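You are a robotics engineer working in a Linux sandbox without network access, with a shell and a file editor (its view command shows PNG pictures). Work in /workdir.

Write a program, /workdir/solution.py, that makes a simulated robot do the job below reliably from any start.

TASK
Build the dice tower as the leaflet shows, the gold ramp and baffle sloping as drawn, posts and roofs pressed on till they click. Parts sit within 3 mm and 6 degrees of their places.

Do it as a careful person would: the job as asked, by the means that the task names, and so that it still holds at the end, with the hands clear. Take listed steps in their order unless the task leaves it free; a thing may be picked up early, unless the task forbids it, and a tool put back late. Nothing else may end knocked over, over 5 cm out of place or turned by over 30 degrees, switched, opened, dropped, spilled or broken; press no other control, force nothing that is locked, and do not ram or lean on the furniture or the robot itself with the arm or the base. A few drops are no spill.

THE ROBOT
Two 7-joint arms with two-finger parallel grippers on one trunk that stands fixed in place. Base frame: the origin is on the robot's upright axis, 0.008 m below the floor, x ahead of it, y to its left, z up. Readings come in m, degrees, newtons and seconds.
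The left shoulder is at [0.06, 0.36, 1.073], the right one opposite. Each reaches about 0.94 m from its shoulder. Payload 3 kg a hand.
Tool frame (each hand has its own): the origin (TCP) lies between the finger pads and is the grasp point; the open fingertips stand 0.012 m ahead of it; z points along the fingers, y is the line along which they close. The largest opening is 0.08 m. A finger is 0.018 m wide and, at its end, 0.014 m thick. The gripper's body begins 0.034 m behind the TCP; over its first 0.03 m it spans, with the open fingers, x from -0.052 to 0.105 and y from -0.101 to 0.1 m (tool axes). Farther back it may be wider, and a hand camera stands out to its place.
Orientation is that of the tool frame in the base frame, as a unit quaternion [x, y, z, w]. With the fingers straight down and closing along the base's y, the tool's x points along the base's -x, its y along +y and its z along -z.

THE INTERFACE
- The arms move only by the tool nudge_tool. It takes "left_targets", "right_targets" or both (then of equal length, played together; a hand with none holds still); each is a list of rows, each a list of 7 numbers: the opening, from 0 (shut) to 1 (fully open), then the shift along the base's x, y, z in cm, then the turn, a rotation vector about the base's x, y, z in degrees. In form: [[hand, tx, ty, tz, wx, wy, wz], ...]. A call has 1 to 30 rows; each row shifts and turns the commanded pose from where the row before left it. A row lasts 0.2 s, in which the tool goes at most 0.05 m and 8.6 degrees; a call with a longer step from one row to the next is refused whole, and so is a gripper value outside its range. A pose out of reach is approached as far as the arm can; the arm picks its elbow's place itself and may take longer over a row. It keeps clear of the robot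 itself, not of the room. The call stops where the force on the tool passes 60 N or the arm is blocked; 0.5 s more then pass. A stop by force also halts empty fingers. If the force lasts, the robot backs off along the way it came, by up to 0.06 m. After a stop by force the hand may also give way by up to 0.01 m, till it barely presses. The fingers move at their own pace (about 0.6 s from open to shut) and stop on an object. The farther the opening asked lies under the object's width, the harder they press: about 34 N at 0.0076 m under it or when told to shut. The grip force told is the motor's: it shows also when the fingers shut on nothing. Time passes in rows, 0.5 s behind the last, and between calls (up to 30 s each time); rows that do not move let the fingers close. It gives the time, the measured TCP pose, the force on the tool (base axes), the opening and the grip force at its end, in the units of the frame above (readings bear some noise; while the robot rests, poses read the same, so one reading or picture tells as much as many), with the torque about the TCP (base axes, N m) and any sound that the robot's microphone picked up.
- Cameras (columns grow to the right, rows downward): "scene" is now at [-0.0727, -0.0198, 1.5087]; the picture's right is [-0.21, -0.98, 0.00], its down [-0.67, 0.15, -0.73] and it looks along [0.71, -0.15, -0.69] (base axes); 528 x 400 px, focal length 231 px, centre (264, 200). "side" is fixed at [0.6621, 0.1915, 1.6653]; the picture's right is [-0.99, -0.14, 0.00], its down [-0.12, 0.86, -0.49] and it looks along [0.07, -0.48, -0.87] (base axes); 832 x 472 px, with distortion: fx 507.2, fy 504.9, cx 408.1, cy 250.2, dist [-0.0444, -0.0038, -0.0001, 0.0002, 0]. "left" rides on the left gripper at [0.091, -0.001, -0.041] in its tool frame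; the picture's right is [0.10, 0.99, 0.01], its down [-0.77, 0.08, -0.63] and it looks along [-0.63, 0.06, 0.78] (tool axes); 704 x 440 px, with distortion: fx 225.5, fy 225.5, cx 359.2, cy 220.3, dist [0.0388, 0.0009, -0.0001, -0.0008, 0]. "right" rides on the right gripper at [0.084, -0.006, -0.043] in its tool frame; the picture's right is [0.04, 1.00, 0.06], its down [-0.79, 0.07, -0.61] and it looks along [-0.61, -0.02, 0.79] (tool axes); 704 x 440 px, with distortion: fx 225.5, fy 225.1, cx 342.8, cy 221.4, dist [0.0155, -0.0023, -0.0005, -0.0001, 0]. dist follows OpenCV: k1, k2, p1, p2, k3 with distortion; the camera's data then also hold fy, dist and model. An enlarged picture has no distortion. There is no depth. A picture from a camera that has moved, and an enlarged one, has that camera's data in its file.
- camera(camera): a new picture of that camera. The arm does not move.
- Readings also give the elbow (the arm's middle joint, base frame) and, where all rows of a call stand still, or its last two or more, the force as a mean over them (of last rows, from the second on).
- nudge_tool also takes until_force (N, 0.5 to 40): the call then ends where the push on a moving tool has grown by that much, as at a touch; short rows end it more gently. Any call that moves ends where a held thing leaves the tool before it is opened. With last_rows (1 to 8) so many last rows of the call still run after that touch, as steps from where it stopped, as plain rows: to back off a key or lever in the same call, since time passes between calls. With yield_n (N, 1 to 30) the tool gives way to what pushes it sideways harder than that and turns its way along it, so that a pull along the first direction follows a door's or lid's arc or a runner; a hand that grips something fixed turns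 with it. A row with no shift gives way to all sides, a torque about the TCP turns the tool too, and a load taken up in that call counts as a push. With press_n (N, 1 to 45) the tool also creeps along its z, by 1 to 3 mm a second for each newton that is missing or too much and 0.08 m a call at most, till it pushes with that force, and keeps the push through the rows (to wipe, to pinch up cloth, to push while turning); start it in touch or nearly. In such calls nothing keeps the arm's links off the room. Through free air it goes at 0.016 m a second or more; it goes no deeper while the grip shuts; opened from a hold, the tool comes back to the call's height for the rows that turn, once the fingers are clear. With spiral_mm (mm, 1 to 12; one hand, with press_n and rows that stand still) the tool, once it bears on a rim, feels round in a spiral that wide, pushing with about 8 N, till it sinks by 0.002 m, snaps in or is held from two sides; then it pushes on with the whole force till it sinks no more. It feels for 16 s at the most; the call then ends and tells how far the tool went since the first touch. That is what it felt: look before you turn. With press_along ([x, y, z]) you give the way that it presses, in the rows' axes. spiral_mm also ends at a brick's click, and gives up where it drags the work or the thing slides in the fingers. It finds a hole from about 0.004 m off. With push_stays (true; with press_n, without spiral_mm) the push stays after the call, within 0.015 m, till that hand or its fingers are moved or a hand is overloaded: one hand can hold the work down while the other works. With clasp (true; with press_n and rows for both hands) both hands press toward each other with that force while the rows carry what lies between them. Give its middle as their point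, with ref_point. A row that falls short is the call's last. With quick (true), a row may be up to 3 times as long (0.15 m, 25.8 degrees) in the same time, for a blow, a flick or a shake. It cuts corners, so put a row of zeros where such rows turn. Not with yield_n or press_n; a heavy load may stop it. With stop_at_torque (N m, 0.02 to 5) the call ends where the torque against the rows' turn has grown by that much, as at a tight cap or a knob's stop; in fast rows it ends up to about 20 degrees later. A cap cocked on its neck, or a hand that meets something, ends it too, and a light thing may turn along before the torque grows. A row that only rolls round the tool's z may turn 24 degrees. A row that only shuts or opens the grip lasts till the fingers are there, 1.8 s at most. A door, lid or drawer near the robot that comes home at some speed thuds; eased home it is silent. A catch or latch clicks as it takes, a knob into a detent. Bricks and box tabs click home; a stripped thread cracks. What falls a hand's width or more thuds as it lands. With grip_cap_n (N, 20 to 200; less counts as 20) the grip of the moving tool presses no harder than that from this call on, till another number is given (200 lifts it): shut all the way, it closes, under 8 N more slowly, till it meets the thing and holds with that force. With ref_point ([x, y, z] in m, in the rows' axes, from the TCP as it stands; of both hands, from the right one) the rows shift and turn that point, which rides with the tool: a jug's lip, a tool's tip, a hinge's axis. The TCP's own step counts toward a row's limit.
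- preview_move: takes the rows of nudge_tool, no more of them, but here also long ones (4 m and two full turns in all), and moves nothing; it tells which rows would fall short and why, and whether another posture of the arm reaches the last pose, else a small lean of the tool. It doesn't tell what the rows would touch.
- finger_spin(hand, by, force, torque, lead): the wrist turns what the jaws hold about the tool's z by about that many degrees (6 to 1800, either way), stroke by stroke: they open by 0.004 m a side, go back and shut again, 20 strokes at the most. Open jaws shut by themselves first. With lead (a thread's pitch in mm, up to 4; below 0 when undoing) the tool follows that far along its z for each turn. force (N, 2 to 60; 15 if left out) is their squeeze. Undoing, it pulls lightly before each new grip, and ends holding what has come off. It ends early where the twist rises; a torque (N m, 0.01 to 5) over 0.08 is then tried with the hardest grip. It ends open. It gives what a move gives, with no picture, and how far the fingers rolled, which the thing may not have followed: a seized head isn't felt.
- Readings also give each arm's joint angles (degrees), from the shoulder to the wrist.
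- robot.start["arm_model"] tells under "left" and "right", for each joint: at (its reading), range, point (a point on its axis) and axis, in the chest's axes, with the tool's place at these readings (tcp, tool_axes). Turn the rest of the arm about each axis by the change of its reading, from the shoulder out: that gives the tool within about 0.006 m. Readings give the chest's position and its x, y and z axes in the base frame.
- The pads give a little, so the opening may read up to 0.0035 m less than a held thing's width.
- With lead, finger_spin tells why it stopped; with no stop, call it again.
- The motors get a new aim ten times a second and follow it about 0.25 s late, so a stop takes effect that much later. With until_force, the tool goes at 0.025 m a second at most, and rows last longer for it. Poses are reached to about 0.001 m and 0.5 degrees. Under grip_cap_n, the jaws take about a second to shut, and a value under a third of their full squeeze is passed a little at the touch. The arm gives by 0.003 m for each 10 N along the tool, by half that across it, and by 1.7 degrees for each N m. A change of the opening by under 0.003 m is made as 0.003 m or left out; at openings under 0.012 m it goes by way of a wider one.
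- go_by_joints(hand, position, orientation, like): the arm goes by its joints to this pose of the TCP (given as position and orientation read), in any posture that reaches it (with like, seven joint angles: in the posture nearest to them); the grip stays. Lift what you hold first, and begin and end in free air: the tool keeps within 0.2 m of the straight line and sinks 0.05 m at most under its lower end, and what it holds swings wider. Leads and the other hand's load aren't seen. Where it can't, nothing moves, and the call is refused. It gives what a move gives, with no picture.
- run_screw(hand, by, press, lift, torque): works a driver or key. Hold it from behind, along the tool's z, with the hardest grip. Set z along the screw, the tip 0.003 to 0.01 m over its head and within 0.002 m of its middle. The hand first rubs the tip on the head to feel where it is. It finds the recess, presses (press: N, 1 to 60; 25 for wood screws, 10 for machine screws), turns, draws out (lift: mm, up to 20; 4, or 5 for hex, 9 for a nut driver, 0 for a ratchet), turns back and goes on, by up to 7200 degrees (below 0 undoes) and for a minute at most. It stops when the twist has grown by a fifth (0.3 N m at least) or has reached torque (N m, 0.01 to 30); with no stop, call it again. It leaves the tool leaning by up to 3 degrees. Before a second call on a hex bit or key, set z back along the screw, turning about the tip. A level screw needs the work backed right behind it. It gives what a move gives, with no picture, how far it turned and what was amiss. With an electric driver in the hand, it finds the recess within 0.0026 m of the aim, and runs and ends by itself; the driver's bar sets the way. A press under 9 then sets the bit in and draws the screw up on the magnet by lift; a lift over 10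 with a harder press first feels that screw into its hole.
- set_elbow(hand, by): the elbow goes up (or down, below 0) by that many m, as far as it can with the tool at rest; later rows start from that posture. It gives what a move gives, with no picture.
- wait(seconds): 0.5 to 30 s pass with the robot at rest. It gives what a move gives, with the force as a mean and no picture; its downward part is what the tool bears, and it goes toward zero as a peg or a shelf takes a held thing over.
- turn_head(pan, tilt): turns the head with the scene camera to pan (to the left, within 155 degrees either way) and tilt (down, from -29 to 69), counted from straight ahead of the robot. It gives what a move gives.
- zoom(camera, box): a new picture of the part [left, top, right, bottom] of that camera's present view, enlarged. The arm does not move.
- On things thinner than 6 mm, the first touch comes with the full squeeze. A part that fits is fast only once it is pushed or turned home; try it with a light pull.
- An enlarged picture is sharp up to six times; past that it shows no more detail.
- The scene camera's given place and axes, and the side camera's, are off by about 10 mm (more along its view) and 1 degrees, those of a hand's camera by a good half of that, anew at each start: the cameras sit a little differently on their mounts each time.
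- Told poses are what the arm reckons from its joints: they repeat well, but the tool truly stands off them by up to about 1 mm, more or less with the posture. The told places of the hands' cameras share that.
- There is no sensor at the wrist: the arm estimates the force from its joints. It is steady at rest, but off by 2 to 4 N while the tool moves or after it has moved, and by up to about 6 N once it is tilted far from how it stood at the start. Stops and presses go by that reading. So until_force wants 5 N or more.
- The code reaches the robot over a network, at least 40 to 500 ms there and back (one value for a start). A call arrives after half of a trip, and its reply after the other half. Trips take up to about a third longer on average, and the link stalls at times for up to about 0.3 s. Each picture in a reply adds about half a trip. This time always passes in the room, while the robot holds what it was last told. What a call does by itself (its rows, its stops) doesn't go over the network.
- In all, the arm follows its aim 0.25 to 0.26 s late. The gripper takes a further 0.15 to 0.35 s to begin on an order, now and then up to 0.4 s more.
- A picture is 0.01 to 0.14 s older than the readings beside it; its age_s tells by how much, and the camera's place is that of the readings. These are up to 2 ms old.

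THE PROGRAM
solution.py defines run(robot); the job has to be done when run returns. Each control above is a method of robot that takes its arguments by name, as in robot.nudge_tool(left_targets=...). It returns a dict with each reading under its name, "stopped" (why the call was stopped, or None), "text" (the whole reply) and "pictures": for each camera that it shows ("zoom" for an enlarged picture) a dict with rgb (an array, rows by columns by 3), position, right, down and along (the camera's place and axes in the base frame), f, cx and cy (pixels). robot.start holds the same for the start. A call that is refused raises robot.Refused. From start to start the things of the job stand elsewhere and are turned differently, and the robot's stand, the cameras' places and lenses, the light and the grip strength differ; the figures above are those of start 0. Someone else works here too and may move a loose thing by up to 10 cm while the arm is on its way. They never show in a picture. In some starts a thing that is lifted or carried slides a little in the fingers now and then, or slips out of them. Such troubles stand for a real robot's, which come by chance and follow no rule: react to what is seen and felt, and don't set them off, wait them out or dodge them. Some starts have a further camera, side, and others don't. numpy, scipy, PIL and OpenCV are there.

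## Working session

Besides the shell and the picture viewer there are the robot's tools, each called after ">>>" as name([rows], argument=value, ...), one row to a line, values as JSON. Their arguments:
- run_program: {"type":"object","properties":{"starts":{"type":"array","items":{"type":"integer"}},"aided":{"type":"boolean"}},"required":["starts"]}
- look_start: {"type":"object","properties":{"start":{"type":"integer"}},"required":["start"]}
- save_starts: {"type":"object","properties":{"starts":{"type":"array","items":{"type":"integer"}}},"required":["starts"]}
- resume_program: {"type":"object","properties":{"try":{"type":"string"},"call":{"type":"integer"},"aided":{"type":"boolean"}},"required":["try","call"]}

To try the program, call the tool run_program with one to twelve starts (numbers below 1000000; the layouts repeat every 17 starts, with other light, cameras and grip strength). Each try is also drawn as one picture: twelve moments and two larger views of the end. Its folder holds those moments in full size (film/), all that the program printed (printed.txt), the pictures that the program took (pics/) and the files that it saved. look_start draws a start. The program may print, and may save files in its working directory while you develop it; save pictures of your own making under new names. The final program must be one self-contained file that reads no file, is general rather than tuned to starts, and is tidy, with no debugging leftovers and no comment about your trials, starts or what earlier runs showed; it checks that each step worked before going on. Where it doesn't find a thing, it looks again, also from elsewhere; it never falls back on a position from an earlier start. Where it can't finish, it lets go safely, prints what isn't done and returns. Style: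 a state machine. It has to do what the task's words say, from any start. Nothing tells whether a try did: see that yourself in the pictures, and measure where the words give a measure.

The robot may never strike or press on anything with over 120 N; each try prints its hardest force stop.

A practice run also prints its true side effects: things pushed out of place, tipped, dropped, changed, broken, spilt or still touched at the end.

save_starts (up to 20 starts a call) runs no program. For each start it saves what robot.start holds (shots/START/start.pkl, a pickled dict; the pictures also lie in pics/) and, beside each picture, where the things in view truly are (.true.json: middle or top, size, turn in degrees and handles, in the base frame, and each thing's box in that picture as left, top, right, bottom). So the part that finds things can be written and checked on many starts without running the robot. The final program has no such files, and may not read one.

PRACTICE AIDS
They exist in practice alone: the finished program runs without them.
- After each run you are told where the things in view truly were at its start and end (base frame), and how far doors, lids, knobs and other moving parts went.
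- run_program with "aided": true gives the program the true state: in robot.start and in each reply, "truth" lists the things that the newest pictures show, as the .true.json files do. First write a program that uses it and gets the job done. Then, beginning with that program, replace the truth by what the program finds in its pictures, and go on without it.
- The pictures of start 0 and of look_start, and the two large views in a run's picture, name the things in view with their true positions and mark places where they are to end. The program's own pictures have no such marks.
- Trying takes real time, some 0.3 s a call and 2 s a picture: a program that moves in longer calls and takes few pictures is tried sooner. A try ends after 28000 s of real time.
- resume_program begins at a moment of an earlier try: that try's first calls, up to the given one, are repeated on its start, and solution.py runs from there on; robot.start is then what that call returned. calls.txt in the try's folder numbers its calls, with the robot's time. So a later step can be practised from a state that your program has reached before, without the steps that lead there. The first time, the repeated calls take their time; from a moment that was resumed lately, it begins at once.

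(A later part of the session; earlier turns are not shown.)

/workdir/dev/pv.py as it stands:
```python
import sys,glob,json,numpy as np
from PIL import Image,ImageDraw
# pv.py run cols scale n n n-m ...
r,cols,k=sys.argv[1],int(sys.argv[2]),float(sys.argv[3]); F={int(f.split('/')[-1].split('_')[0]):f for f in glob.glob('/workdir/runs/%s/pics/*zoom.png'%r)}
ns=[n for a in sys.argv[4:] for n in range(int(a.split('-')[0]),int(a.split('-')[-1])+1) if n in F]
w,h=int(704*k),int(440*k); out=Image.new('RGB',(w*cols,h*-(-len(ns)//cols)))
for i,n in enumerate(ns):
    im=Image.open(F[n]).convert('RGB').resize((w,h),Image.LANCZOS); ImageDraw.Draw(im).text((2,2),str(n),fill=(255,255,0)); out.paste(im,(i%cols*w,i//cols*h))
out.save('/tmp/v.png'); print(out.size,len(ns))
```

>>> run_program(starts=[3004,3005,3006,3007,3008,3009,3010,3011,3012,3013,3014,3015])

```text
start 3004: the program ran to its end; ended at 3550 s after 1209 calls; force stops 0; side effects: none; picture: runs/040_start3004/film.png
truly, at the start (base frame, m): tower courtyard middle [0.827, -0.161, 0.749], turned -83.0 degrees; dice ramp middle [0.912, 0.165, 0.75], turned -76.0 degrees; gate wall middle [0.791, -0.403, 0.762], turned -91.0 degrees; window wall middle [0.708, -0.401, 0.762], turned -91.0 degrees; plain wall middle [0.833, -0.404, 0.762], turned 89.0 degrees; window wall middle [0.75, -0.402, 0.762], turned -91.0 degrees; plain wall middle [0.761, 0.068, 0.762], turned -91.0 degrees; window wall middle [0.844, 0.066, 0.762], turned -91.0 degrees; plain wall middle [0.72, 0.069, 0.762], turned -91.0 degrees; window wall middle [0.803, 0.067, 0.762], turned 89.0 degrees; dice baffle middle [0.72, 0.21, 0.749], turned -129.0 degrees; battlement crown middle [0.63, -0.522, 0.744], turned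 -96.0 degrees; grooved post middle [0.717, -0.031, 0.799], turned -91.0 degrees; grooved post middle [0.759, -0.032, 0.799], turned -91.0 degrees; grooved post middle [0.8, -0.033, 0.799], turned -91.0 degrees; grooved post middle [0.842, -0.034, 0.799], turned -91.0 degrees
truly, at the end (base frame, m): tower courtyard middle [0.619, -0.067, 0.749], turned 180.0 degrees; dice ramp middle [0.619, -0.11, 0.761], turned -180.0 degrees; gate wall middle [0.619, -0.074, 0.773], turned 180.0 degrees; window wall middle [0.619, -0.074, 0.824], turned 180.0 degrees; plain wall middle [0.655, -0.11, 0.773], turned 90.0 degrees; window wall middle [0.583, -0.11, 0.824], turned -90.0 degrees; plain wall middle [0.619, -0.146, 0.773], turned 0.0 degrees; window wall middle [0.619, -0.145, 0.824], turned 180.0 degrees; plain wall middle [0.583, -0.109, 0.773], turned -90.0 degrees; window wall middle [0.655, -0.11, 0.824], turned 90.0 degrees; dice baffle middle [0.619, -0.109, 0.811], turned 180.0 degrees; battlement crown middle [0.619, -0.11, 0.858], turned -1.0 degrees; grooved post middle [0.583, -0.145, 0.801], turned 0.0 degrees; grooved post middle [0.583, -0.073, 0.801], turned 0.0 degrees; grooved post middle [0.655, -0.074, 0.801], turned 0.0 degrees; grooved post middle [0.655, -0.146, 0.801], turned 0.0 degrees

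start 3005: the program ran to its end; ended at 1449 s after 712 calls; force stops 0; side effects: none; picture: runs/040_start3005/film.png
truly, at the start (base frame, m): tower courtyard middle [0.684, -0.159, 0.76], turned -95.0 degrees; dice ramp middle [0.84, 0.163, 0.761], turned -73.0 degrees; gate wall middle [0.816, -0.425, 0.773], turned 88.0 degrees; window wall middle [0.692, -0.421, 0.773], turned -92.0 degrees; plain wall middle [0.79, 0.046, 0.773], turned -92.0 degrees; window wall middle [0.749, 0.047, 0.773], turned -92.0 degrees; plain wall middle [0.734, -0.423, 0.773], turned -92.0 degrees; window wall middle [0.775, -0.424, 0.773], turned -92.0 degrees; plain wall middle [0.832, 0.044, 0.773], turned -92.0 degrees; window wall middle [0.708, 0.048, 0.773], turned 88.0 degrees; dice baffle middle [0.607, 0.11, 0.76], turned -117.0 degrees; battlement crown middle [0.637, -0.606, 0.755], turned -111.0 degrees; grooved post middle [0.705, -0.052, 0.81], turned -92.0 degrees; grooved post middle [0.746, -0.053, 0.81], turned -92.0 degrees; grooved post middle [0.787, -0.054, 0.81], turned -92.0 degrees; grooved post middle [0.828, -0.056, 0.81], turned -92.0 degrees
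truly, at the end (base frame, m): tower courtyard middle [0.6, -0.085, 0.76], turned 176.0 degrees; dice ramp middle [0.597, -0.127, 0.772], turned 176.0 degrees; gate wall middle [0.6, -0.092, 0.785], turned -4.0 degrees; window wall middle [0.6, -0.092, 0.835], turned 176.0 degrees; plain wall middle [0.632, -0.13, 0.785], turned -94.0 degrees; window wall middle [0.632, -0.13, 0.835], turned -95.0 degrees; plain wall middle [0.594, -0.162, 0.785], turned 176.0 degrees; window wall middle [0.594, -0.163, 0.835], turned 175.0 degrees; plain wall middle [0.562, -0.124, 0.785], turned -95.0 degrees; window wall middle [0.561, -0.124, 0.835], turned 85.0 degrees; dice baffle middle [0.597, -0.127, 0.822], turned 175.0 degrees; battlement crown middle [0.597, -0.127, 0.868], turned -4.0 degrees; grooved post middle [0.629, -0.165, 0.812], turned -4.0 degrees; grooved post middle [0.559, -0.16, 0.812], turned -4.0 degrees; grooved post middle [0.564, -0.089, 0.812], turned -4.0 degrees; grooved post middle [0.635, -0.095, 0.812], turned -4.0 degrees

start 3006: the program ran to its end; ended at 1379 s after 637 calls; force stops 0; side effects: none; picture: runs/040_start3006/film.png
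truly, at the start (base frame, m): tower courtyard middle [0.784, -0.204, 0.751], turned -78.0 degrees; dice ramp middle [0.784, 0.087, 0.752], turned -53.0 degrees; gate wall middle [0.847, -0.004, 0.764], turned 84.0 degrees; window wall middle [0.671, -0.458, 0.764], turned -96.0 degrees; plain wall middle [0.797, -0.472, 0.764], turned 84.0 degrees; window wall middle [0.713, -0.463, 0.764], turned -96.0 degrees; plain wall middle [0.755, -0.467, 0.764], turned 84.0 degrees; window wall middle [0.805, 0.0, 0.764], turned 84.0 degrees; plain wall middle [0.721, 0.009, 0.764], turned 84.0 degrees; window wall middle [0.763, 0.005, 0.764], turned 84.0 degrees; dice baffle middle [0.647, 0.121, 0.751], turned -87.0 degrees; battlement crown middle [0.704, -0.59, 0.746], turned -116.0 degrees; grooved post middle [0.71, -0.09, 0.802], turned -96.0 degrees; grooved post middle [0.752, -0.095, 0.802], turned -96.0 degrees; grooved post middle [0.794, -0.099, 0.802], turned -96.0 degrees; grooved post middle [0.836, -0.104, 0.802], turned -96.0 degrees
truly, at the end (base frame, m): tower courtyard middle [0.615, -0.074, 0.751], turned 169.0 degrees; dice ramp middle [0.606, -0.117, 0.763], turned 169.0 degrees; gate wall middle [0.613, -0.081, 0.776], turned 169.0 degrees; window wall middle [0.599, -0.152, 0.828], turned 168.0 degrees; plain wall middle [0.642, -0.124, 0.776], turned 78.0 degrees; window wall middle [0.642, -0.124, 0.828], turned -101.0 degrees; plain wall middle [0.571, -0.109, 0.776], turned 78.0 degrees; window wall middle [0.613, -0.081, 0.828], turned -11.0 degrees; plain wall middle [0.599, -0.153, 0.776], turned 169.0 degrees; window wall middle [0.571, -0.11, 0.828], turned 79.0 degrees; dice baffle middle [0.606, -0.116, 0.814], turned 168.0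 degrees; battlement crown middle [0.606, -0.117, 0.862], turned -101.0 degrees; grooved post middle [0.563, -0.145, 0.804], turned -101.0 degrees; grooved post middle [0.649, -0.088, 0.804], turned -11.0 degrees; grooved post middle [0.578, -0.074, 0.804], turned -11.0 degrees; grooved post middle [0.635, -0.159, 0.804], turned -11.0 degrees

start 3007: the program ran to its end; ended at 1918 s after 857 calls; force stops 0; side effects: none; picture: runs/040_start3007/film.png
truly, at the start (base frame, m): tower courtyard middle [0.824, -0.145, 0.764], turned -125.0 degrees; dice ramp middle [0.888, 0.175, 0.765], turned -70.0 degrees; gate wall middle [0.865, 0.081, 0.778], turned -91.0 degrees; window wall middle [0.728, -0.387, 0.778], turned -91.0 degrees; plain wall middle [0.779, 0.082, 0.778], turned -91.0 degrees; window wall middle [0.771, -0.388, 0.778], turned -91.0 degrees; plain wall middle [0.822, 0.081, 0.778], turned -91.0 degrees; window wall middle [0.736, 0.083, 0.778], turned 89.0 degrees; plain wall middle [0.814, -0.389, 0.778], turned 89.0 degrees; window wall middle [0.857, -0.389, 0.778], turned -91.0 degrees; dice baffle middle [0.695, 0.194, 0.764], turned -77.0 degrees; battlement crown middle [0.696, -0.53, 0.758], turned -91.0 degrees; grooved post middle [0.734, -0.017, 0.816], turned -91.0 degrees; grooved post middle [0.777, -0.018, 0.816], turned -91.0 degrees; grooved post middle [0.82, -0.019, 0.816], turned -91.0 degrees; grooved post middle [0.863, -0.019, 0.816], turned -91.0 degrees
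truly, at the end (base frame, m): tower courtyard middle [0.64, -0.002, 0.764], turned 175.0 degrees; dice ramp middle [0.635, -0.046, 0.777], turned 175.0 degrees; gate wall middle [0.639, -0.009, 0.789], turned -5.0 degrees; window wall middle [0.598, -0.043, 0.842], turned -95.0 degrees; plain wall middle [0.632, -0.083, 0.789], turned -5.0 degrees; window wall middle [0.632, -0.083, 0.842], turned 175.0 degrees; plain wall middle [0.598, -0.043, 0.789], turned -96.0 degrees; window wall middle [0.639, -0.009, 0.842], turned 175.0 degrees; plain wall middle [0.673, -0.05, 0.789], turned 85.0 degrees; window wall middle [0.672, -0.049, 0.842], turned -95.0 degrees; dice baffle middle [0.636, -0.046, 0.828], turned 174.0 degrees; battlement crown middle [0.635, -0.046, 0.877], turned -5.0 degrees; grooved post middle [0.602, -0.006, 0.818], turned -5.0 degrees; grooved post middle [0.676, -0.013, 0.818], turned -5.0 degrees; grooved post middle [0.595, -0.08, 0.818], turned 175.0 degrees; grooved post middle [0.669, -0.087, 0.818], turned -5.0 degrees

start 3008: the program ran to its end; ended at 1631 s after 759 calls; force stops 0; side effects: none; picture: runs/040_start3008/film.png
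truly, at the start (base frame, m): tower courtyard middle [0.716, -0.285, 0.76], turned -101.0 degrees; dice ramp middle [0.899, 0.089, 0.761], turned -83.0 degrees; gate wall middle [0.722, -0.055, 0.773], turned -100.0 degrees; window wall middle [0.637, -0.518, 0.773], turned -100.0 degrees; plain wall middle [0.762, -0.062, 0.773], turned -100.0 degrees; window wall middle [0.718, -0.532, 0.773], turned -100.0 degrees; plain wall middle [0.678, -0.525, 0.773], turned 80.0 degrees; window wall middle [0.802, -0.07, 0.773], turned 80.0 degrees; plain wall middle [0.758, -0.539, 0.773], turned 80.0 degrees; window wall middle [0.842, -0.077, 0.773], turned 80.0 degrees; dice baffle middle [0.722, 0.049, 0.76], turned -132.0 degrees; battlement crown middle [0.74, -0.69, 0.755], turned -78.0 degrees; grooved post middle [0.704, -0.154, 0.81], turned -100.0 degrees; grooved post middle [0.744, -0.161, 0.81], turned -100.0 degrees; grooved post middle [0.784, -0.168, 0.81], turned -100.0 degrees; grooved post middle [0.824, -0.175, 0.81], turned -100.0 degrees
truly, at the end (base frame, m): tower courtyard middle [0.595, -0.15, 0.76], turned 170.0 degrees; dice ramp middle [0.587, -0.191, 0.772], turned 170.0 degrees; gate wall middle [0.593, -0.157, 0.784], turned 170.0 degrees; window wall middle [0.582, -0.225, 0.835], turned 170.0 degrees; plain wall middle [0.622, -0.197, 0.784], turned -100.0 degrees; window wall middle [0.622, -0.197, 0.835], turned -100.0 degrees; plain wall middle [0.553, -0.184, 0.784], turned 80.0 degrees; window wall middle [0.553, -0.185, 0.835], turned 80.0 degrees; plain wall middle [0.581, -0.226, 0.784], turned 170.0 degrees; window wall middle [0.594, -0.156, 0.834], turned -10.0 degrees; dice baffle middle [0.588, -0.19, 0.822], turned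 170.0 degrees; battlement crown middle [0.587, -0.191, 0.867], turned -10.0 degrees; grooved post middle [0.546, -0.219, 0.812], turned -100.0 degrees; grooved post middle [0.628, -0.162, 0.812], turned -10.0 degrees; grooved post middle [0.616, -0.232, 0.812], turned -10.0 degrees; grooved post middle [0.559, -0.15, 0.812], turned -10.0 degrees

start 3009: the program ran to its end; ended at 1557 s after 734 calls; force stops 0; side effects: none; picture: runs/040_start3009/film.png
truly, at the start (base frame, m): tower courtyard middle [0.769, -0.309, 0.762], turned -90.0 degrees; dice ramp middle [0.793, -0.009, 0.763], turned -112.0 degrees; gate wall middle [0.699, -0.572, 0.776], turned 76.0 degrees; window wall middle [0.616, -0.551, 0.776], turned -104.0 degrees; plain wall middle [0.658, -0.561, 0.776], turned -104.0 degrees; window wall middle [0.729, -0.095, 0.776], turned -104.0 degrees; plain wall middle [0.741, -0.582, 0.776], turned -104.0 degrees; window wall middle [0.771, -0.105, 0.776], turned 76.0 degrees; plain wall middle [0.854, -0.126, 0.776], turned -104.0 degrees; window wall middle [0.813, -0.115, 0.776], turned -104.0 degrees; dice baffle middle [0.705, 0.052, 0.762], turned -115.0 degrees; battlement crown middle [0.697, -0.77, 0.757], turned -121.0 degrees; grooved post middle [0.705, -0.192, 0.814], turned -104.0 degrees; grooved post middle [0.747, -0.202, 0.814], turned -104.0 degrees; grooved post middle [0.789, -0.212, 0.814], turned -104.0 degrees; grooved post middle [0.83, -0.223, 0.814], turned -104.0 degrees
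truly, at the end (base frame, m): tower courtyard middle [0.686, -0.339, 0.762], turned -91.0 degrees; dice ramp middle [0.73, -0.341, 0.775], turned -91.0 degrees; gate wall middle [0.692, -0.34, 0.787], turned 89.0 degrees; window wall middle [0.767, -0.341, 0.84], turned -91.0 degrees; plain wall middle [0.729, -0.378, 0.787], turned 179.0 degrees; window wall middle [0.693, -0.34, 0.84], turned -92.0 degrees; plain wall middle [0.767, -0.341, 0.787], turned -92.0 degrees; window wall middle [0.73, -0.303, 0.84], turned -1.0 degrees; plain wall middle [0.731, -0.304, 0.787], turned 179.0 degrees; window wall middle [0.729, -0.377, 0.84], turned 179.0 degrees; dice baffle middle [0.73, -0.34, 0.826], turned -91.0 degrees; battlement crown middle [0.73, -0.34, 0.875], turned -91.0 degrees; grooved post middle [0.766, -0.378, 0.816], turned 178.0 degrees; grooved post middle [0.694, -0.302, 0.816], turned -1.0 degrees; grooved post middle [0.768, -0.304, 0.816], turned -2.0 degrees; grooved post middle [0.692, -0.377, 0.816], turned -91.0 degrees

start 3010: the program ran to its end; ended at 1254 s after 651 calls; force stops 0; side effects: none; picture: runs/040_start3010/film.png
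truly, at the start (base frame, m): tower courtyard middle [0.784, -0.042, 0.75], turned -90.0 degrees; dice ramp middle [0.862, 0.29, 0.751], turned -48.0 degrees; gate wall middle [0.778, 0.162, 0.764], turned 96.0 degrees; window wall middle [0.735, 0.158, 0.764], turned 96.0 degrees; plain wall middle [0.738, -0.314, 0.764], turned 96.0 degrees; window wall middle [0.821, 0.167, 0.764], turned 96.0 degrees; plain wall middle [0.692, 0.154, 0.764], turned 96.0 degrees; window wall middle [0.823, -0.305, 0.764], turned -84.0 degrees; plain wall middle [0.781, -0.31, 0.764], turned 96.0 degrees; window wall middle [0.866, -0.301, 0.764], turned -84.0 degrees; dice baffle middle [0.662, 0.271, 0.75], turned -49.0 degrees; battlement crown middle [0.779, -0.455, 0.745], turned -98.0 degrees; grooved post middle [0.702, 0.055, 0.802], turned -84.0 degrees; grooved post middle [0.745, 0.059, 0.802], turned -84.0 degrees; grooved post middle [0.788, 0.063, 0.802], turned -84.0 degrees; grooved post middle [0.83, 0.067, 0.802], turned -84.0 degrees
truly, at the end (base frame, m): tower courtyard middle [0.617, -0.045, 0.75], turned 7.0 degrees; dice ramp middle [0.611, -0.002, 0.763], turned 8.0 degrees; gate wall middle [0.616, -0.038, 0.775], turned -172.0 degrees; window wall middle [0.648, 0.003, 0.828], turned 98.0 degrees; plain wall middle [0.606, 0.036, 0.775], turned 7.0 degrees; window wall middle [0.575, -0.006, 0.828], turned 97.0 degrees; plain wall middle [0.648, 0.003, 0.775], turned 98.0 degrees; window wall middle [0.616, -0.038, 0.828], turned -173.0 degrees; plain wall middle [0.575, -0.006, 0.775], turned 97.0 degrees; window wall middle [0.607, 0.035, 0.828], turned 7.0 degrees; dice baffle middle [0.611, -0.001, 0.814], turned 7.0 degrees; battlement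 crown middle [0.611, -0.001, 0.863], turned 8.0 degrees; grooved post middle [0.643, 0.04, 0.804], turned -83.0 degrees; grooved post middle [0.653, -0.033, 0.804], turned -172.0 degrees; grooved post middle [0.579, -0.043, 0.804], turned -172.0 degrees; grooved post middle [0.57, 0.031, 0.804], turned -173.0 degrees

start 3011: the program ran to its end; ended at 1171 s after 624 calls; force stops 1, the hardest at 70 N; side effects: none; picture: runs/040_start3011/film.png
truly, at the start (base frame, m): tower courtyard middle [0.769, 0.025, 0.751], turned -61.0 degrees; dice ramp middle [0.756, 0.439, 0.752], turned -83.0 degrees; gate wall middle [0.818, -0.2, 0.764], turned -77.0 degrees; window wall middle [0.777, -0.209, 0.764], turned -77.0 degrees; plain wall middle [0.9, -0.182, 0.764], turned 103.0 degrees; window wall middle [0.675, 0.25, 0.764], turned -77.0 degrees; plain wall middle [0.757, 0.268, 0.764], turned -77.0 degrees; window wall middle [0.859, -0.191, 0.764], turned -77.0 degrees; plain wall middle [0.716, 0.259, 0.764], turned 103.0 degrees; window wall middle [0.798, 0.277, 0.764], turned -77.0 degrees; dice baffle middle [0.604, 0.332, 0.751], turned -40.0 degrees; battlement crown middle [0.865, -0.327, 0.746], turned -67.0 degrees; grooved post middle [0.697, 0.152, 0.802], turned -77.0 degrees; grooved post middle [0.738, 0.161, 0.802], turned -77.0 degrees; grooved post middle [0.779, 0.17, 0.802], turned -77.0 degrees; grooved post middle [0.819, 0.179, 0.802], turned -77.0 degrees
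truly, at the end (base frame, m): tower courtyard middle [0.605, 0.092, 0.751], turned -167.0 degrees; dice ramp middle [0.615, 0.05, 0.763], turned -166.0 degrees; gate wall middle [0.607, 0.085, 0.776], turned -167.0 degrees; window wall middle [0.624, 0.015, 0.827], turned -167.0 degrees; plain wall middle [0.624, 0.015, 0.776], turned 13.0 degrees; window wall middle [0.58, 0.042, 0.827], turned -77.0 degrees; plain wall middle [0.651, 0.058, 0.776], turned -77.0 degrees; window wall middle [0.607, 0.085, 0.827], turned 13.0 degrees; plain wall middle [0.58, 0.042, 0.776], turned 103.0 degrees; window wall middle [0.651, 0.059, 0.827], turned -76.0 degrees; dice baffle middle [0.616, 0.051, 0.814], turned -166.0 degrees; battlement crown middle [0.615, 0.05, 0.861], turned -76.0 degrees; grooved post middle [0.572, 0.077, 0.804], turned -77.0 degrees; grooved post middle [0.642, 0.094, 0.804], turned -166.0 degrees; grooved post middle [0.659, 0.023, 0.804], turned -166.0 degrees; grooved post middle [0.588, 0.006, 0.804], turned -167.0 degrees

start 3012: the program ran to its end; ended at 3260 s after 1203 calls; force stops 0; side effects: none; picture: runs/040_start3012/film.png
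truly, at the start (base frame, m): tower courtyard middle [0.828, -0.184, 0.749], turned -131.0 degrees; dice ramp middle [0.783, 0.135, 0.75], turned -86.0 degrees; gate wall middle [0.814, 0.046, 0.762], turned -91.0 degrees; window wall middle [0.855, 0.045, 0.762], turned -91.0 degrees; plain wall middle [0.773, 0.047, 0.762], turned -91.0 degrees; window wall middle [0.762, -0.423, 0.762], turned -91.0 degrees; plain wall middle [0.721, -0.422, 0.762], turned -91.0 degrees; window wall middle [0.803, -0.424, 0.762], turned -91.0 degrees; plain wall middle [0.732, 0.048, 0.762], turned -91.0 degrees; window wall middle [0.844, -0.425, 0.762], turned -91.0 degrees; dice baffle middle [0.637, 0.152, 0.749], turned -101.0 degrees; battlement crown middle [0.731, -0.574, 0.743], turned -107.0 degrees; grooved post middle [0.73, -0.052, 0.798], turned -91.0 degrees; grooved post middle [0.771, -0.053, 0.798], turned -91.0 degrees; grooved post middle [0.812, -0.054, 0.798], turned -91.0 degrees; grooved post middle [0.853, -0.055, 0.798], turned -91.0 degrees
truly, at the end (base frame, m): tower courtyard middle [0.625, -0.029, 0.749], turned 176.0 degrees; dice ramp middle [0.623, -0.071, 0.761], turned 176.0 degrees; gate wall middle [0.625, -0.036, 0.773], turned 176.0 degrees; window wall middle [0.855, 0.045, 0.762], turned -91.0 degrees; plain wall middle [0.657, -0.073, 0.773], turned 86.0 degrees; window wall middle [0.762, -0.423, 0.762], turned -91.0 degrees; plain wall middle [0.62, -0.106, 0.773], turned 176.0 degrees; window wall middle [0.803, -0.424, 0.762], turned -91.0 degrees; plain wall middle [0.587, -0.069, 0.773], turned -94.0 degrees; window wall middle [0.844, -0.425, 0.762], turned -91.0 degrees; dice baffle middle [0.623, -0.067, 0.861], turned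 178.0 degrees; battlement crown middle [0.731, -0.574, 0.743], turned -107.0 degrees; grooved post middle [0.59, -0.033, 0.8], turned -4.0 degrees; grooved post middle [0.585, -0.104, 0.8], turned -4.0 degrees; grooved post middle [0.66, -0.038, 0.8], turned -4.0 degrees; grooved post middle [0.655, -0.109, 0.8], turned -4.0 degrees
The tower is not finished: the courtyard is not found again. Not fitted: baffle, window wall, window wall, window wall, window wall, crown, roof, roof, roof, roof.

start 3013: the program ran to its end; ended at 1253 s after 655 calls; force stops 0; side effects: none; picture: runs/040_start3013/film.png
truly, at the start (base frame, m): tower courtyard middle [0.712, -0.355, 0.747], turned -97.0 degrees; dice ramp middle [0.899, -0.118, 0.748], turned -77.0 degrees; gate wall middle [0.83, -0.133, 0.76], turned 76.0 degrees; window wall middle [0.589, -0.557, 0.76], turned -104.0 degrees; plain wall middle [0.788, -0.122, 0.76], turned 76.0 degrees; window wall middle [0.746, -0.112, 0.76], turned 76.0 degrees; plain wall middle [0.631, -0.567, 0.76], turned -104.0 degrees; window wall middle [0.673, -0.578, 0.76], turned -104.0 degrees; plain wall middle [0.704, -0.101, 0.76], turned 76.0 degrees; window wall middle [0.715, -0.589, 0.76], turned -104.0 degrees; dice baffle middle [0.738, 0.02, 0.747], turned -65.0 degrees; battlement crown middle [0.728, -0.748, 0.741], turned -102.0 degrees; grooved post middle [0.68, -0.198, 0.799], turned -104.0 degrees; grooved post middle [0.722, -0.209, 0.799], turned -104.0 degrees; grooved post middle [0.764, -0.219, 0.799], turned -104.0 degrees; grooved post middle [0.805, -0.23, 0.799], turned -104.0 degrees
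truly, at the end (base frame, m): tower courtyard middle [0.704, -0.339, 0.747], turned -145.0 degrees; dice ramp middle [0.729, -0.375, 0.759], turned -145.0 degrees; gate wall middle [0.708, -0.345, 0.772], turned -145.0 degrees; window wall middle [0.699, -0.397, 0.825], turned -55.0 degrees; plain wall middle [0.76, -0.354, 0.772], turned 125.0 degrees; window wall middle [0.708, -0.345, 0.825], turned 35.0 degrees; plain wall middle [0.75, -0.406, 0.772], turned -145.0 degrees; window wall middle [0.751, -0.406, 0.825], turned -145.0 degrees; plain wall middle [0.699, -0.396, 0.772], turned 125.0 degrees; window wall middle [0.76, -0.354, 0.825], turned -55.0 degrees; dice baffle middle [0.729, -0.376, 0.811], turned -145.0 degrees; battlement crown middle [0.729, -0.375, 0.86], turned -145.0 degrees; grooved post middle [0.677, -0.366, 0.801], turned -145.0 degrees; grooved post middle [0.738, -0.323, 0.801], turned -55.0 degrees; grooved post middle [0.781, -0.385, 0.801], turned -55.0 degrees; grooved post middle [0.72, -0.427, 0.801], turned -145.0 degrees

start 3014: the program ran to its end; ended at 1625 s after 776 calls; force stops 0; side effects: none; picture: runs/040_start3014/film.png
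truly, at the start (base frame, m): tower courtyard middle [0.741, -0.26, 0.764], turned -90.0 degrees; dice ramp middle [0.885, 0.114, 0.765], turned -77.0 degrees; gate wall middle [0.79, -0.5, 0.777], turned -98.0 degrees; window wall middle [0.814, -0.029, 0.777], turned 82.0 degrees; plain wall middle [0.707, -0.488, 0.777], turned 82.0 degrees; window wall middle [0.856, -0.034, 0.777], turned -98.0 degrees; plain wall middle [0.665, -0.482, 0.777], turned 82.0 degrees; window wall middle [0.749, -0.494, 0.777], turned -98.0 degrees; plain wall middle [0.772, -0.023, 0.777], turned 82.0 degrees; window wall middle [0.73, -0.017, 0.777], turned -98.0 degrees; dice baffle middle [0.782, 0.118, 0.764], turned -103.0 degrees; battlement crown middle [0.642, -0.658, 0.759], turned -137.0 degrees; grooved post middle [0.717, -0.116, 0.815], turned -98.0 degrees; grooved post middle [0.758, -0.122, 0.815], turned -98.0 degrees; grooved post middle [0.8, -0.128, 0.815], turned -98.0 degrees; grooved post middle [0.842, -0.133, 0.815], turned -98.0 degrees
truly, at the end (base frame, m): tower courtyard middle [0.601, -0.178, 0.764], turned -8.0 degrees; dice ramp middle [0.607, -0.136, 0.776], turned -8.0 degrees; gate wall middle [0.602, -0.171, 0.789], turned 172.0 degrees; window wall middle [0.644, -0.14, 0.841], turned 82.0 degrees; plain wall middle [0.614, -0.059, 0.76], turned -98.0 degrees; window wall middle [0.612, -0.099, 0.841], turned -8.0 degrees; plain wall middle [0.644, -0.141, 0.789], turned 82.0 degrees; window wall middle [0.603, -0.171, 0.841], turned 172.0 degrees; plain wall middle [0.571, -0.13, 0.789], turned 82.0 degrees; window wall middle [0.571, -0.13, 0.841], turned -98.0 degrees; dice baffle middle [0.607, -0.136, 0.827], turned -8.0 degrees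; battlement crown middle [0.608, -0.135, 0.875], turned -98.0 degrees; grooved post middle [0.648, -0.104, 0.817], turned -98.0 degrees; grooved post middle [0.639, -0.176, 0.817], turned -8.0 degrees; grooved post middle [0.576, -0.094, 0.817], turned -8.0 degrees; grooved post middle [0.566, -0.167, 0.817], turned -8.0 degrees

start 3015: the program ran to its end; ended at 1331 s after 625 calls; force stops 0; side effects: none; picture: runs/040_start3015/film.png
truly, at the start (base frame, m): tower courtyard middle [0.728, -0.226, 0.761], turned -96.0 degrees; dice ramp middle [0.844, 0.102, 0.762], turned -86.0 degrees; gate wall middle [0.816, 0.019, 0.775], turned -96.0 degrees; window wall middle [0.73, 0.028, 0.775], turned -96.0 degrees; plain wall middle [0.771, -0.449, 0.775], turned 84.0 degrees; window wall middle [0.728, -0.444, 0.775], turned -96.0 degrees; plain wall middle [0.684, -0.44, 0.775], turned -96.0 degrees; window wall middle [0.86, 0.015, 0.775], turned 84.0 degrees; plain wall middle [0.814, -0.453, 0.775], turned 84.0 degrees; window wall middle [0.773, 0.023, 0.775], turned 84.0 degrees; dice baffle middle [0.73, 0.2, 0.761], turned -107.0 degrees; battlement crown middle [0.799, -0.568, 0.756], turned -115.0 degrees; grooved post middle [0.72, -0.072, 0.814], turned -96.0 degrees; grooved post middle [0.763, -0.076, 0.814], turned -96.0 degrees; grooved post middle [0.807, -0.08, 0.814], turned -96.0 degrees; grooved post middle [0.85, -0.085, 0.814], turned -96.0 degrees
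truly, at the end (base frame, m): tower courtyard middle [0.617, -0.057, 0.761], turned 174.0 degrees; dice ramp middle [0.613, -0.101, 0.774], turned 174.0 degrees; gate wall middle [0.617, -0.064, 0.787], turned 174.0 degrees; window wall middle [0.576, -0.098, 0.841], turned -96.0 degrees; plain wall middle [0.609, -0.138, 0.787], turned -6.0 degrees; window wall middle [0.609, -0.139, 0.841], turned 174.0 degrees; plain wall middle [0.575, -0.097, 0.787], turned -95.0 degrees; window wall middle [0.616, -0.063, 0.841], turned -6.0 degrees; plain wall middle [0.65, -0.105, 0.787], turned 84.0 degrees; window wall middle [0.651, -0.105, 0.841], turned 84.0 degrees; dice baffle middle [0.613, -0.102, 0.827], turned 174.0 degrees; battlement crown middle [0.613, -0.101, 0.876], turned -96.0 degrees; grooved post middle [0.579, -0.06, 0.816], turned -6.0 degrees; grooved post middle [0.572, -0.135, 0.816], turned -6.0 degrees; grooved post middle [0.654, -0.067, 0.816], turned -6.0 degrees; grooved post middle [0.646, -0.142, 0.816], turned -6.0 degrees
```

```bash
cd /workdir; head -5 runs/040_start3014/calls.txt | cut -c1-300; ls runs/040_start3014/pics | wc -l; grep -n -i -E "thud|snap" runs/040_start3014/calls.txt | head -20 | cut -c1-200; cat dev/ends.py
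```

```text
1 1.8 s nudge_tool
2 3.1 s go_by_joints
3 5.8 s nudge_tool
4 7.7 s nudge_tool
5 7.9 s zoom
504
import sys,glob,numpy as np,cv2
from PIL import Image,ImageDraw
ds=sorted(glob.glob('/workdir/runs/%s*'%sys.argv[1])); out=Image.new('RGB',(6*230,230*-(-len(ds)//6)))
for i,d in enumerate(ds):
    im=Image.open(sorted(glob.glob(d+'/film/*.png'))[-1]).convert('RGB'); a=np.array(im).astype(float)
    m=cv2.GaussianBlur(((a[...,2]>1.35*a[...,0])&(a[...,2]>1.2*a[...,1])&(a[...,2]>40)).astype(np.float32),(0,0),12); y,x=np.unravel_index(m.argmax(),m.shape); h=38
    c=im.crop((x-h,y-h-6,x+h,y+h-6)).resize((230,230),Image.LANCZOS); ImageDraw.Draw(c).text((2,2),d.split('start')[1],fill=(255,0,0)); out.paste(c,(i%6*230,i//6*230))
out.save('/tmp/v.png')
```

View /workdir/runs/040_start3014/film.png

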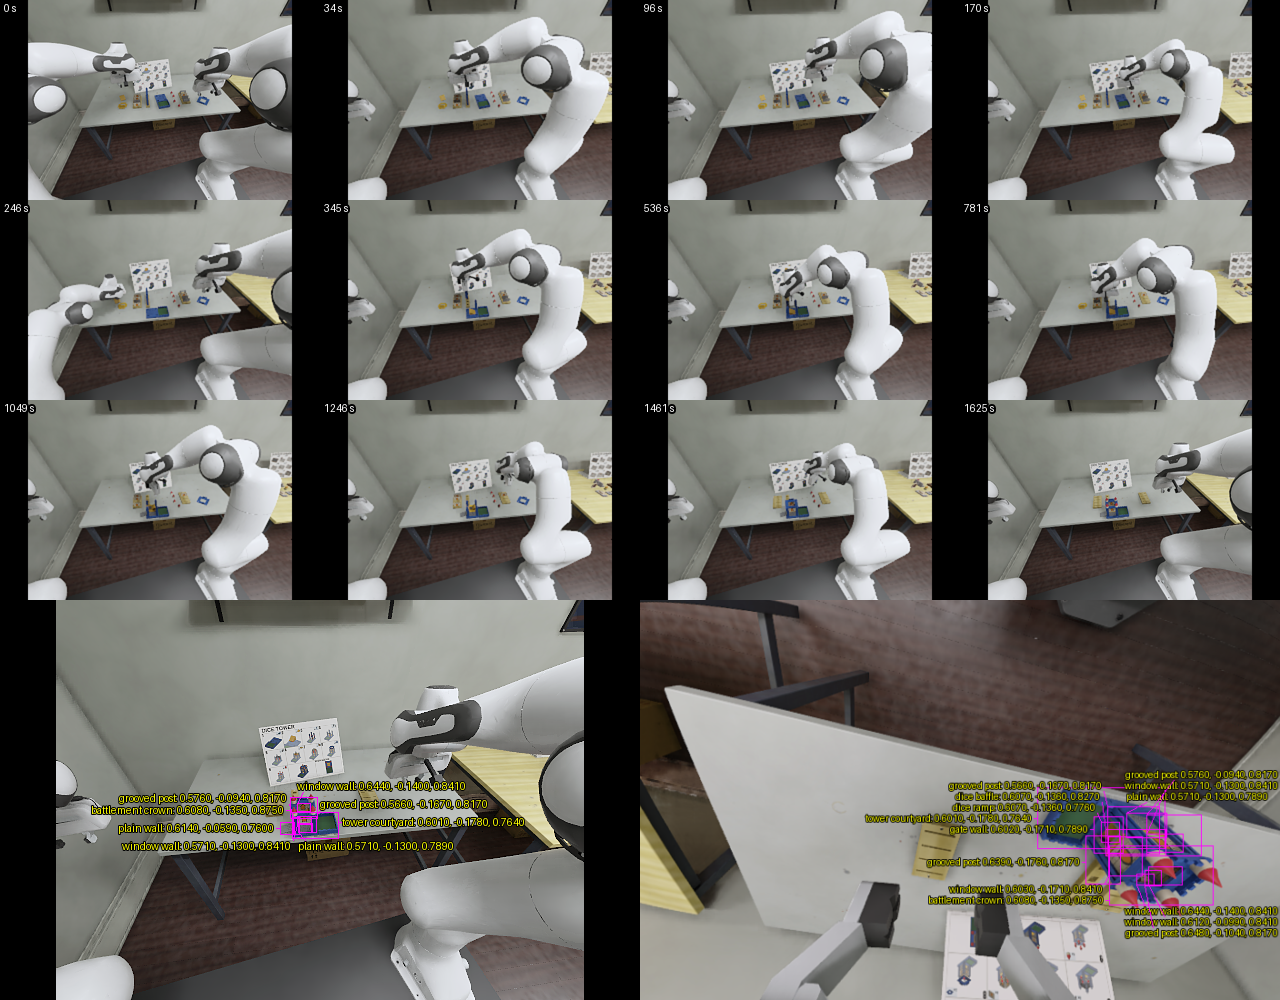

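```bash
cd /workdir && ls runs/040_start3014/pics/*zoom.png | sed 's/.*\///; s/_zoom.png//' | sort -n | tr '\n' ' ' | cut -c300-760; cat runs/040_start3014/pics/$(ls runs/040_start3014/pics | grep zoom.json | sed -n 100p); python3 dev/pv.py 040_start3014 7 0.28 385-520
```

```text
 259 261 272 273 275 276 288 289 292 294 301 302 304 305 315 316 318 320 331 332 334 336 338 340 343 345 349 351 353 355 357 359 363 365 367 369 371 375 380 382 394 395 397 398 403 404 411 412 422 423 425 426 433 434 445 446 457 458 461 463 469 470 472 473 482 483 485 486 492 494 501 502 504 505 518 519 523 524 526 527 529 530 534 535 537 539 541 544 546 548 551 553 556 558 560 562 565 567 569 571 573 576 578 584 585 587 588 599 600 603 605 613 614 616 617 
{"position": [0.7671, -0.5785, 1.0394], "right": [-0.7752, -0.6313, -0.0242], "down": [-0.5351, 0.6357, 0.5565], "along": [-0.3358, 0.4443, -0.8306], "f": 412.8, "cx": 343.9, "cy": 354.8, "age_s": 0.03}(1379, 738) 36
```

View /tmp/v.png

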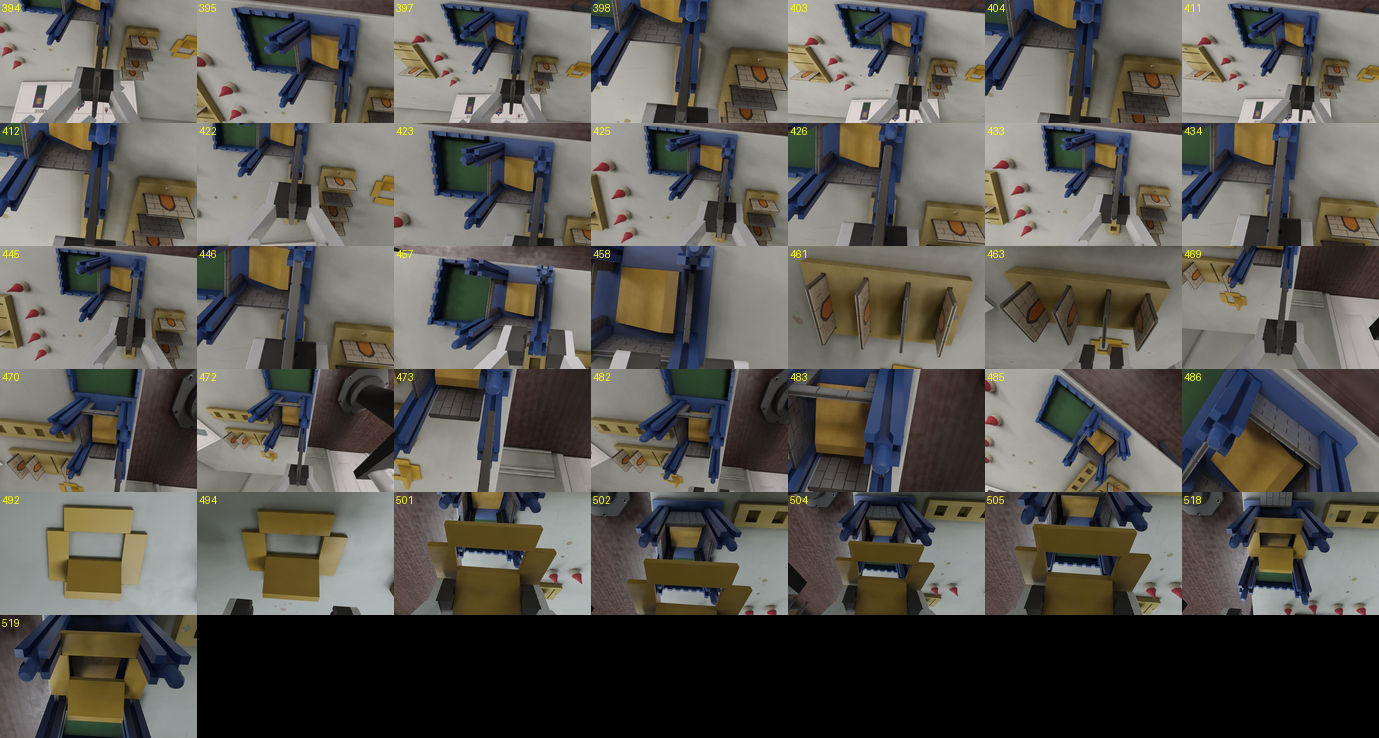

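```bash
cd /workdir && python3 dev/pv.py 040_start3014 3 0.7 382 394 398 423 446 457 458 470 485
```

```text
(1476, 924) 9
```

View /tmp/v.png

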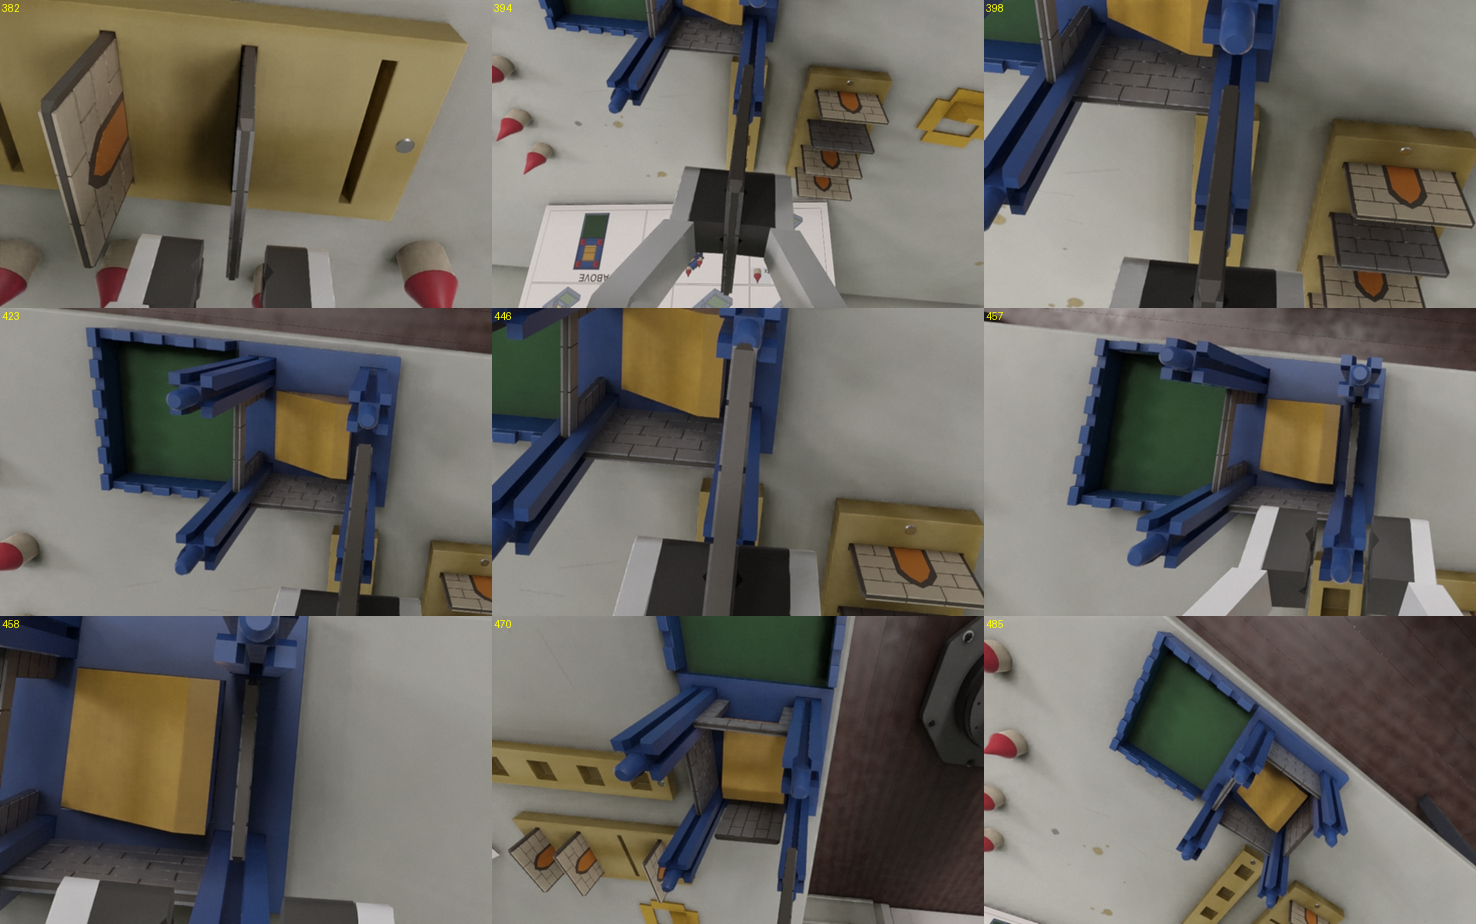

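```bash
cd /workdir && ls runs/040_start3012/pics/*zoom.png | sed 's/.*\///; s/_zoom.png//' | sort -n > /tmp/ns; wc -l /tmp/ns; python3 dev/pv.py 040_start3012 10 0.2 $(awk 'NR%6==0' /tmp/ns | tr '\n' ' ')
```

```text
405 /tmp/ns
(1400, 616) 67
```

View /tmp/v.png

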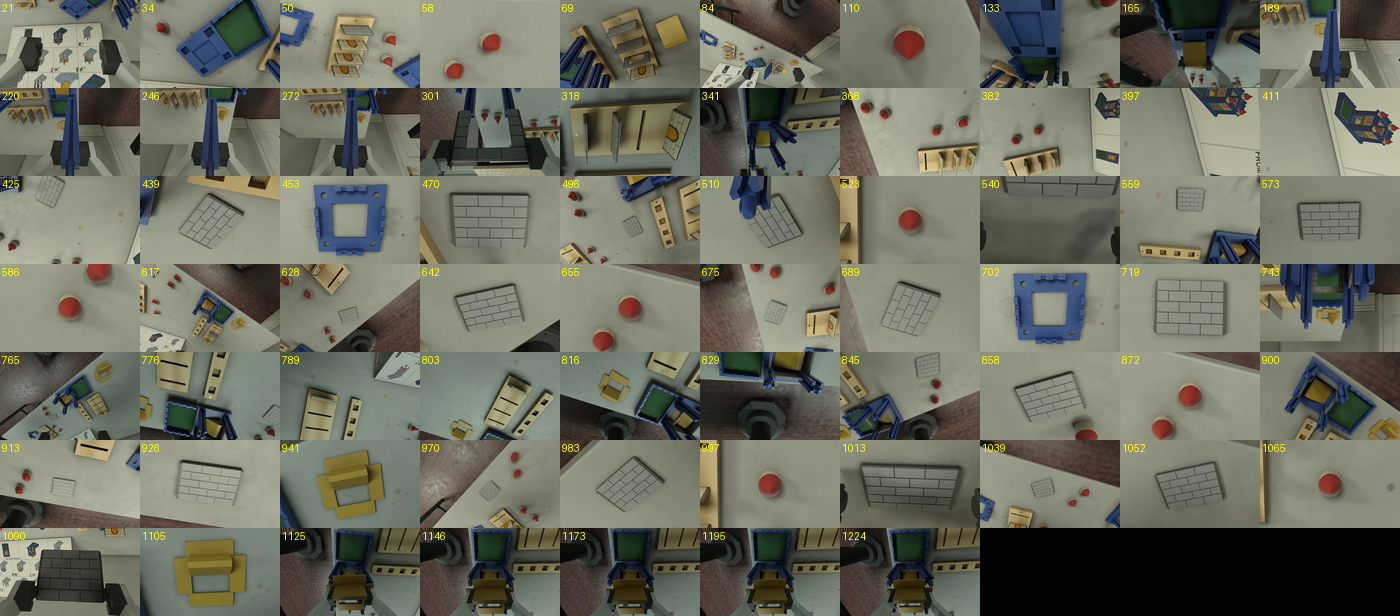

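```bash
cd /workdir && tail -42 /tmp/ns | tr '\n' ' '; tail -32 runs/040_start3012/calls.txt | tr '\n' ';'; python3 dev/pv.py 040_start3012 3 0.7 $(tail -36 /tmp/ns | head -9 | tr '\n' ' ')
```

```text
1079 1081 1090 1091 1093 1094 1101 1102 1105 1107 1113 1114 1116 1117 1125 1126 1134 1135 1143 1144 1146 1147 1155 1156 1164 1165 1173 1174 1183 1184 1186 1187 1195 1196 1204 1205 1214 1215 1224 1225 1233 1234 1172 3222.5 s nudge_tool;1173 3223.4 s nudge_tool;1174 3224.9 s nudge_tool;1175 3225.8 s nudge_tool;1176 3226.7 s nudge_tool;1177 3228.1 s nudge_tool;1178 3229.0 s nudge_tool;1179 3229.9 s nudge_tool;1180 3230.9 s nudge_tool;1181 3231.8 s nudge_tool;1182 3232.7 s nudge_tool;1183 3233.6 s nudge_tool;1184 3234.5 s nudge_tool;1185 3235.4 s nudge_tool;1186 3236.3 s nudge_tool;1187 3237.2 s nudge_tool;1188 3238.1 s nudge_tool;1189 3239.1 s nudge_tool;1190 3240.0 s nudge_tool;1191 3240.9 s nudge_tool;1192 3241.8 s nudge_tool;1193 3242.7 s nudge_tool;1194 3243.6 s nudge_tool;1195 3244.5 s nudge_tool;1196 3245.4 s nudge_tool;1197 3246.3 s nudge_tool;1198 3247.2 s nudge_tool;1199 3248.1 s nudge_tool;1200 3249.0 s nudge_tool;1201 3250.5 s nudge_tool;1202 3255.0 s nudge_tool;1203 3260.2 s go_by_joints;(1476, 924) 9
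```

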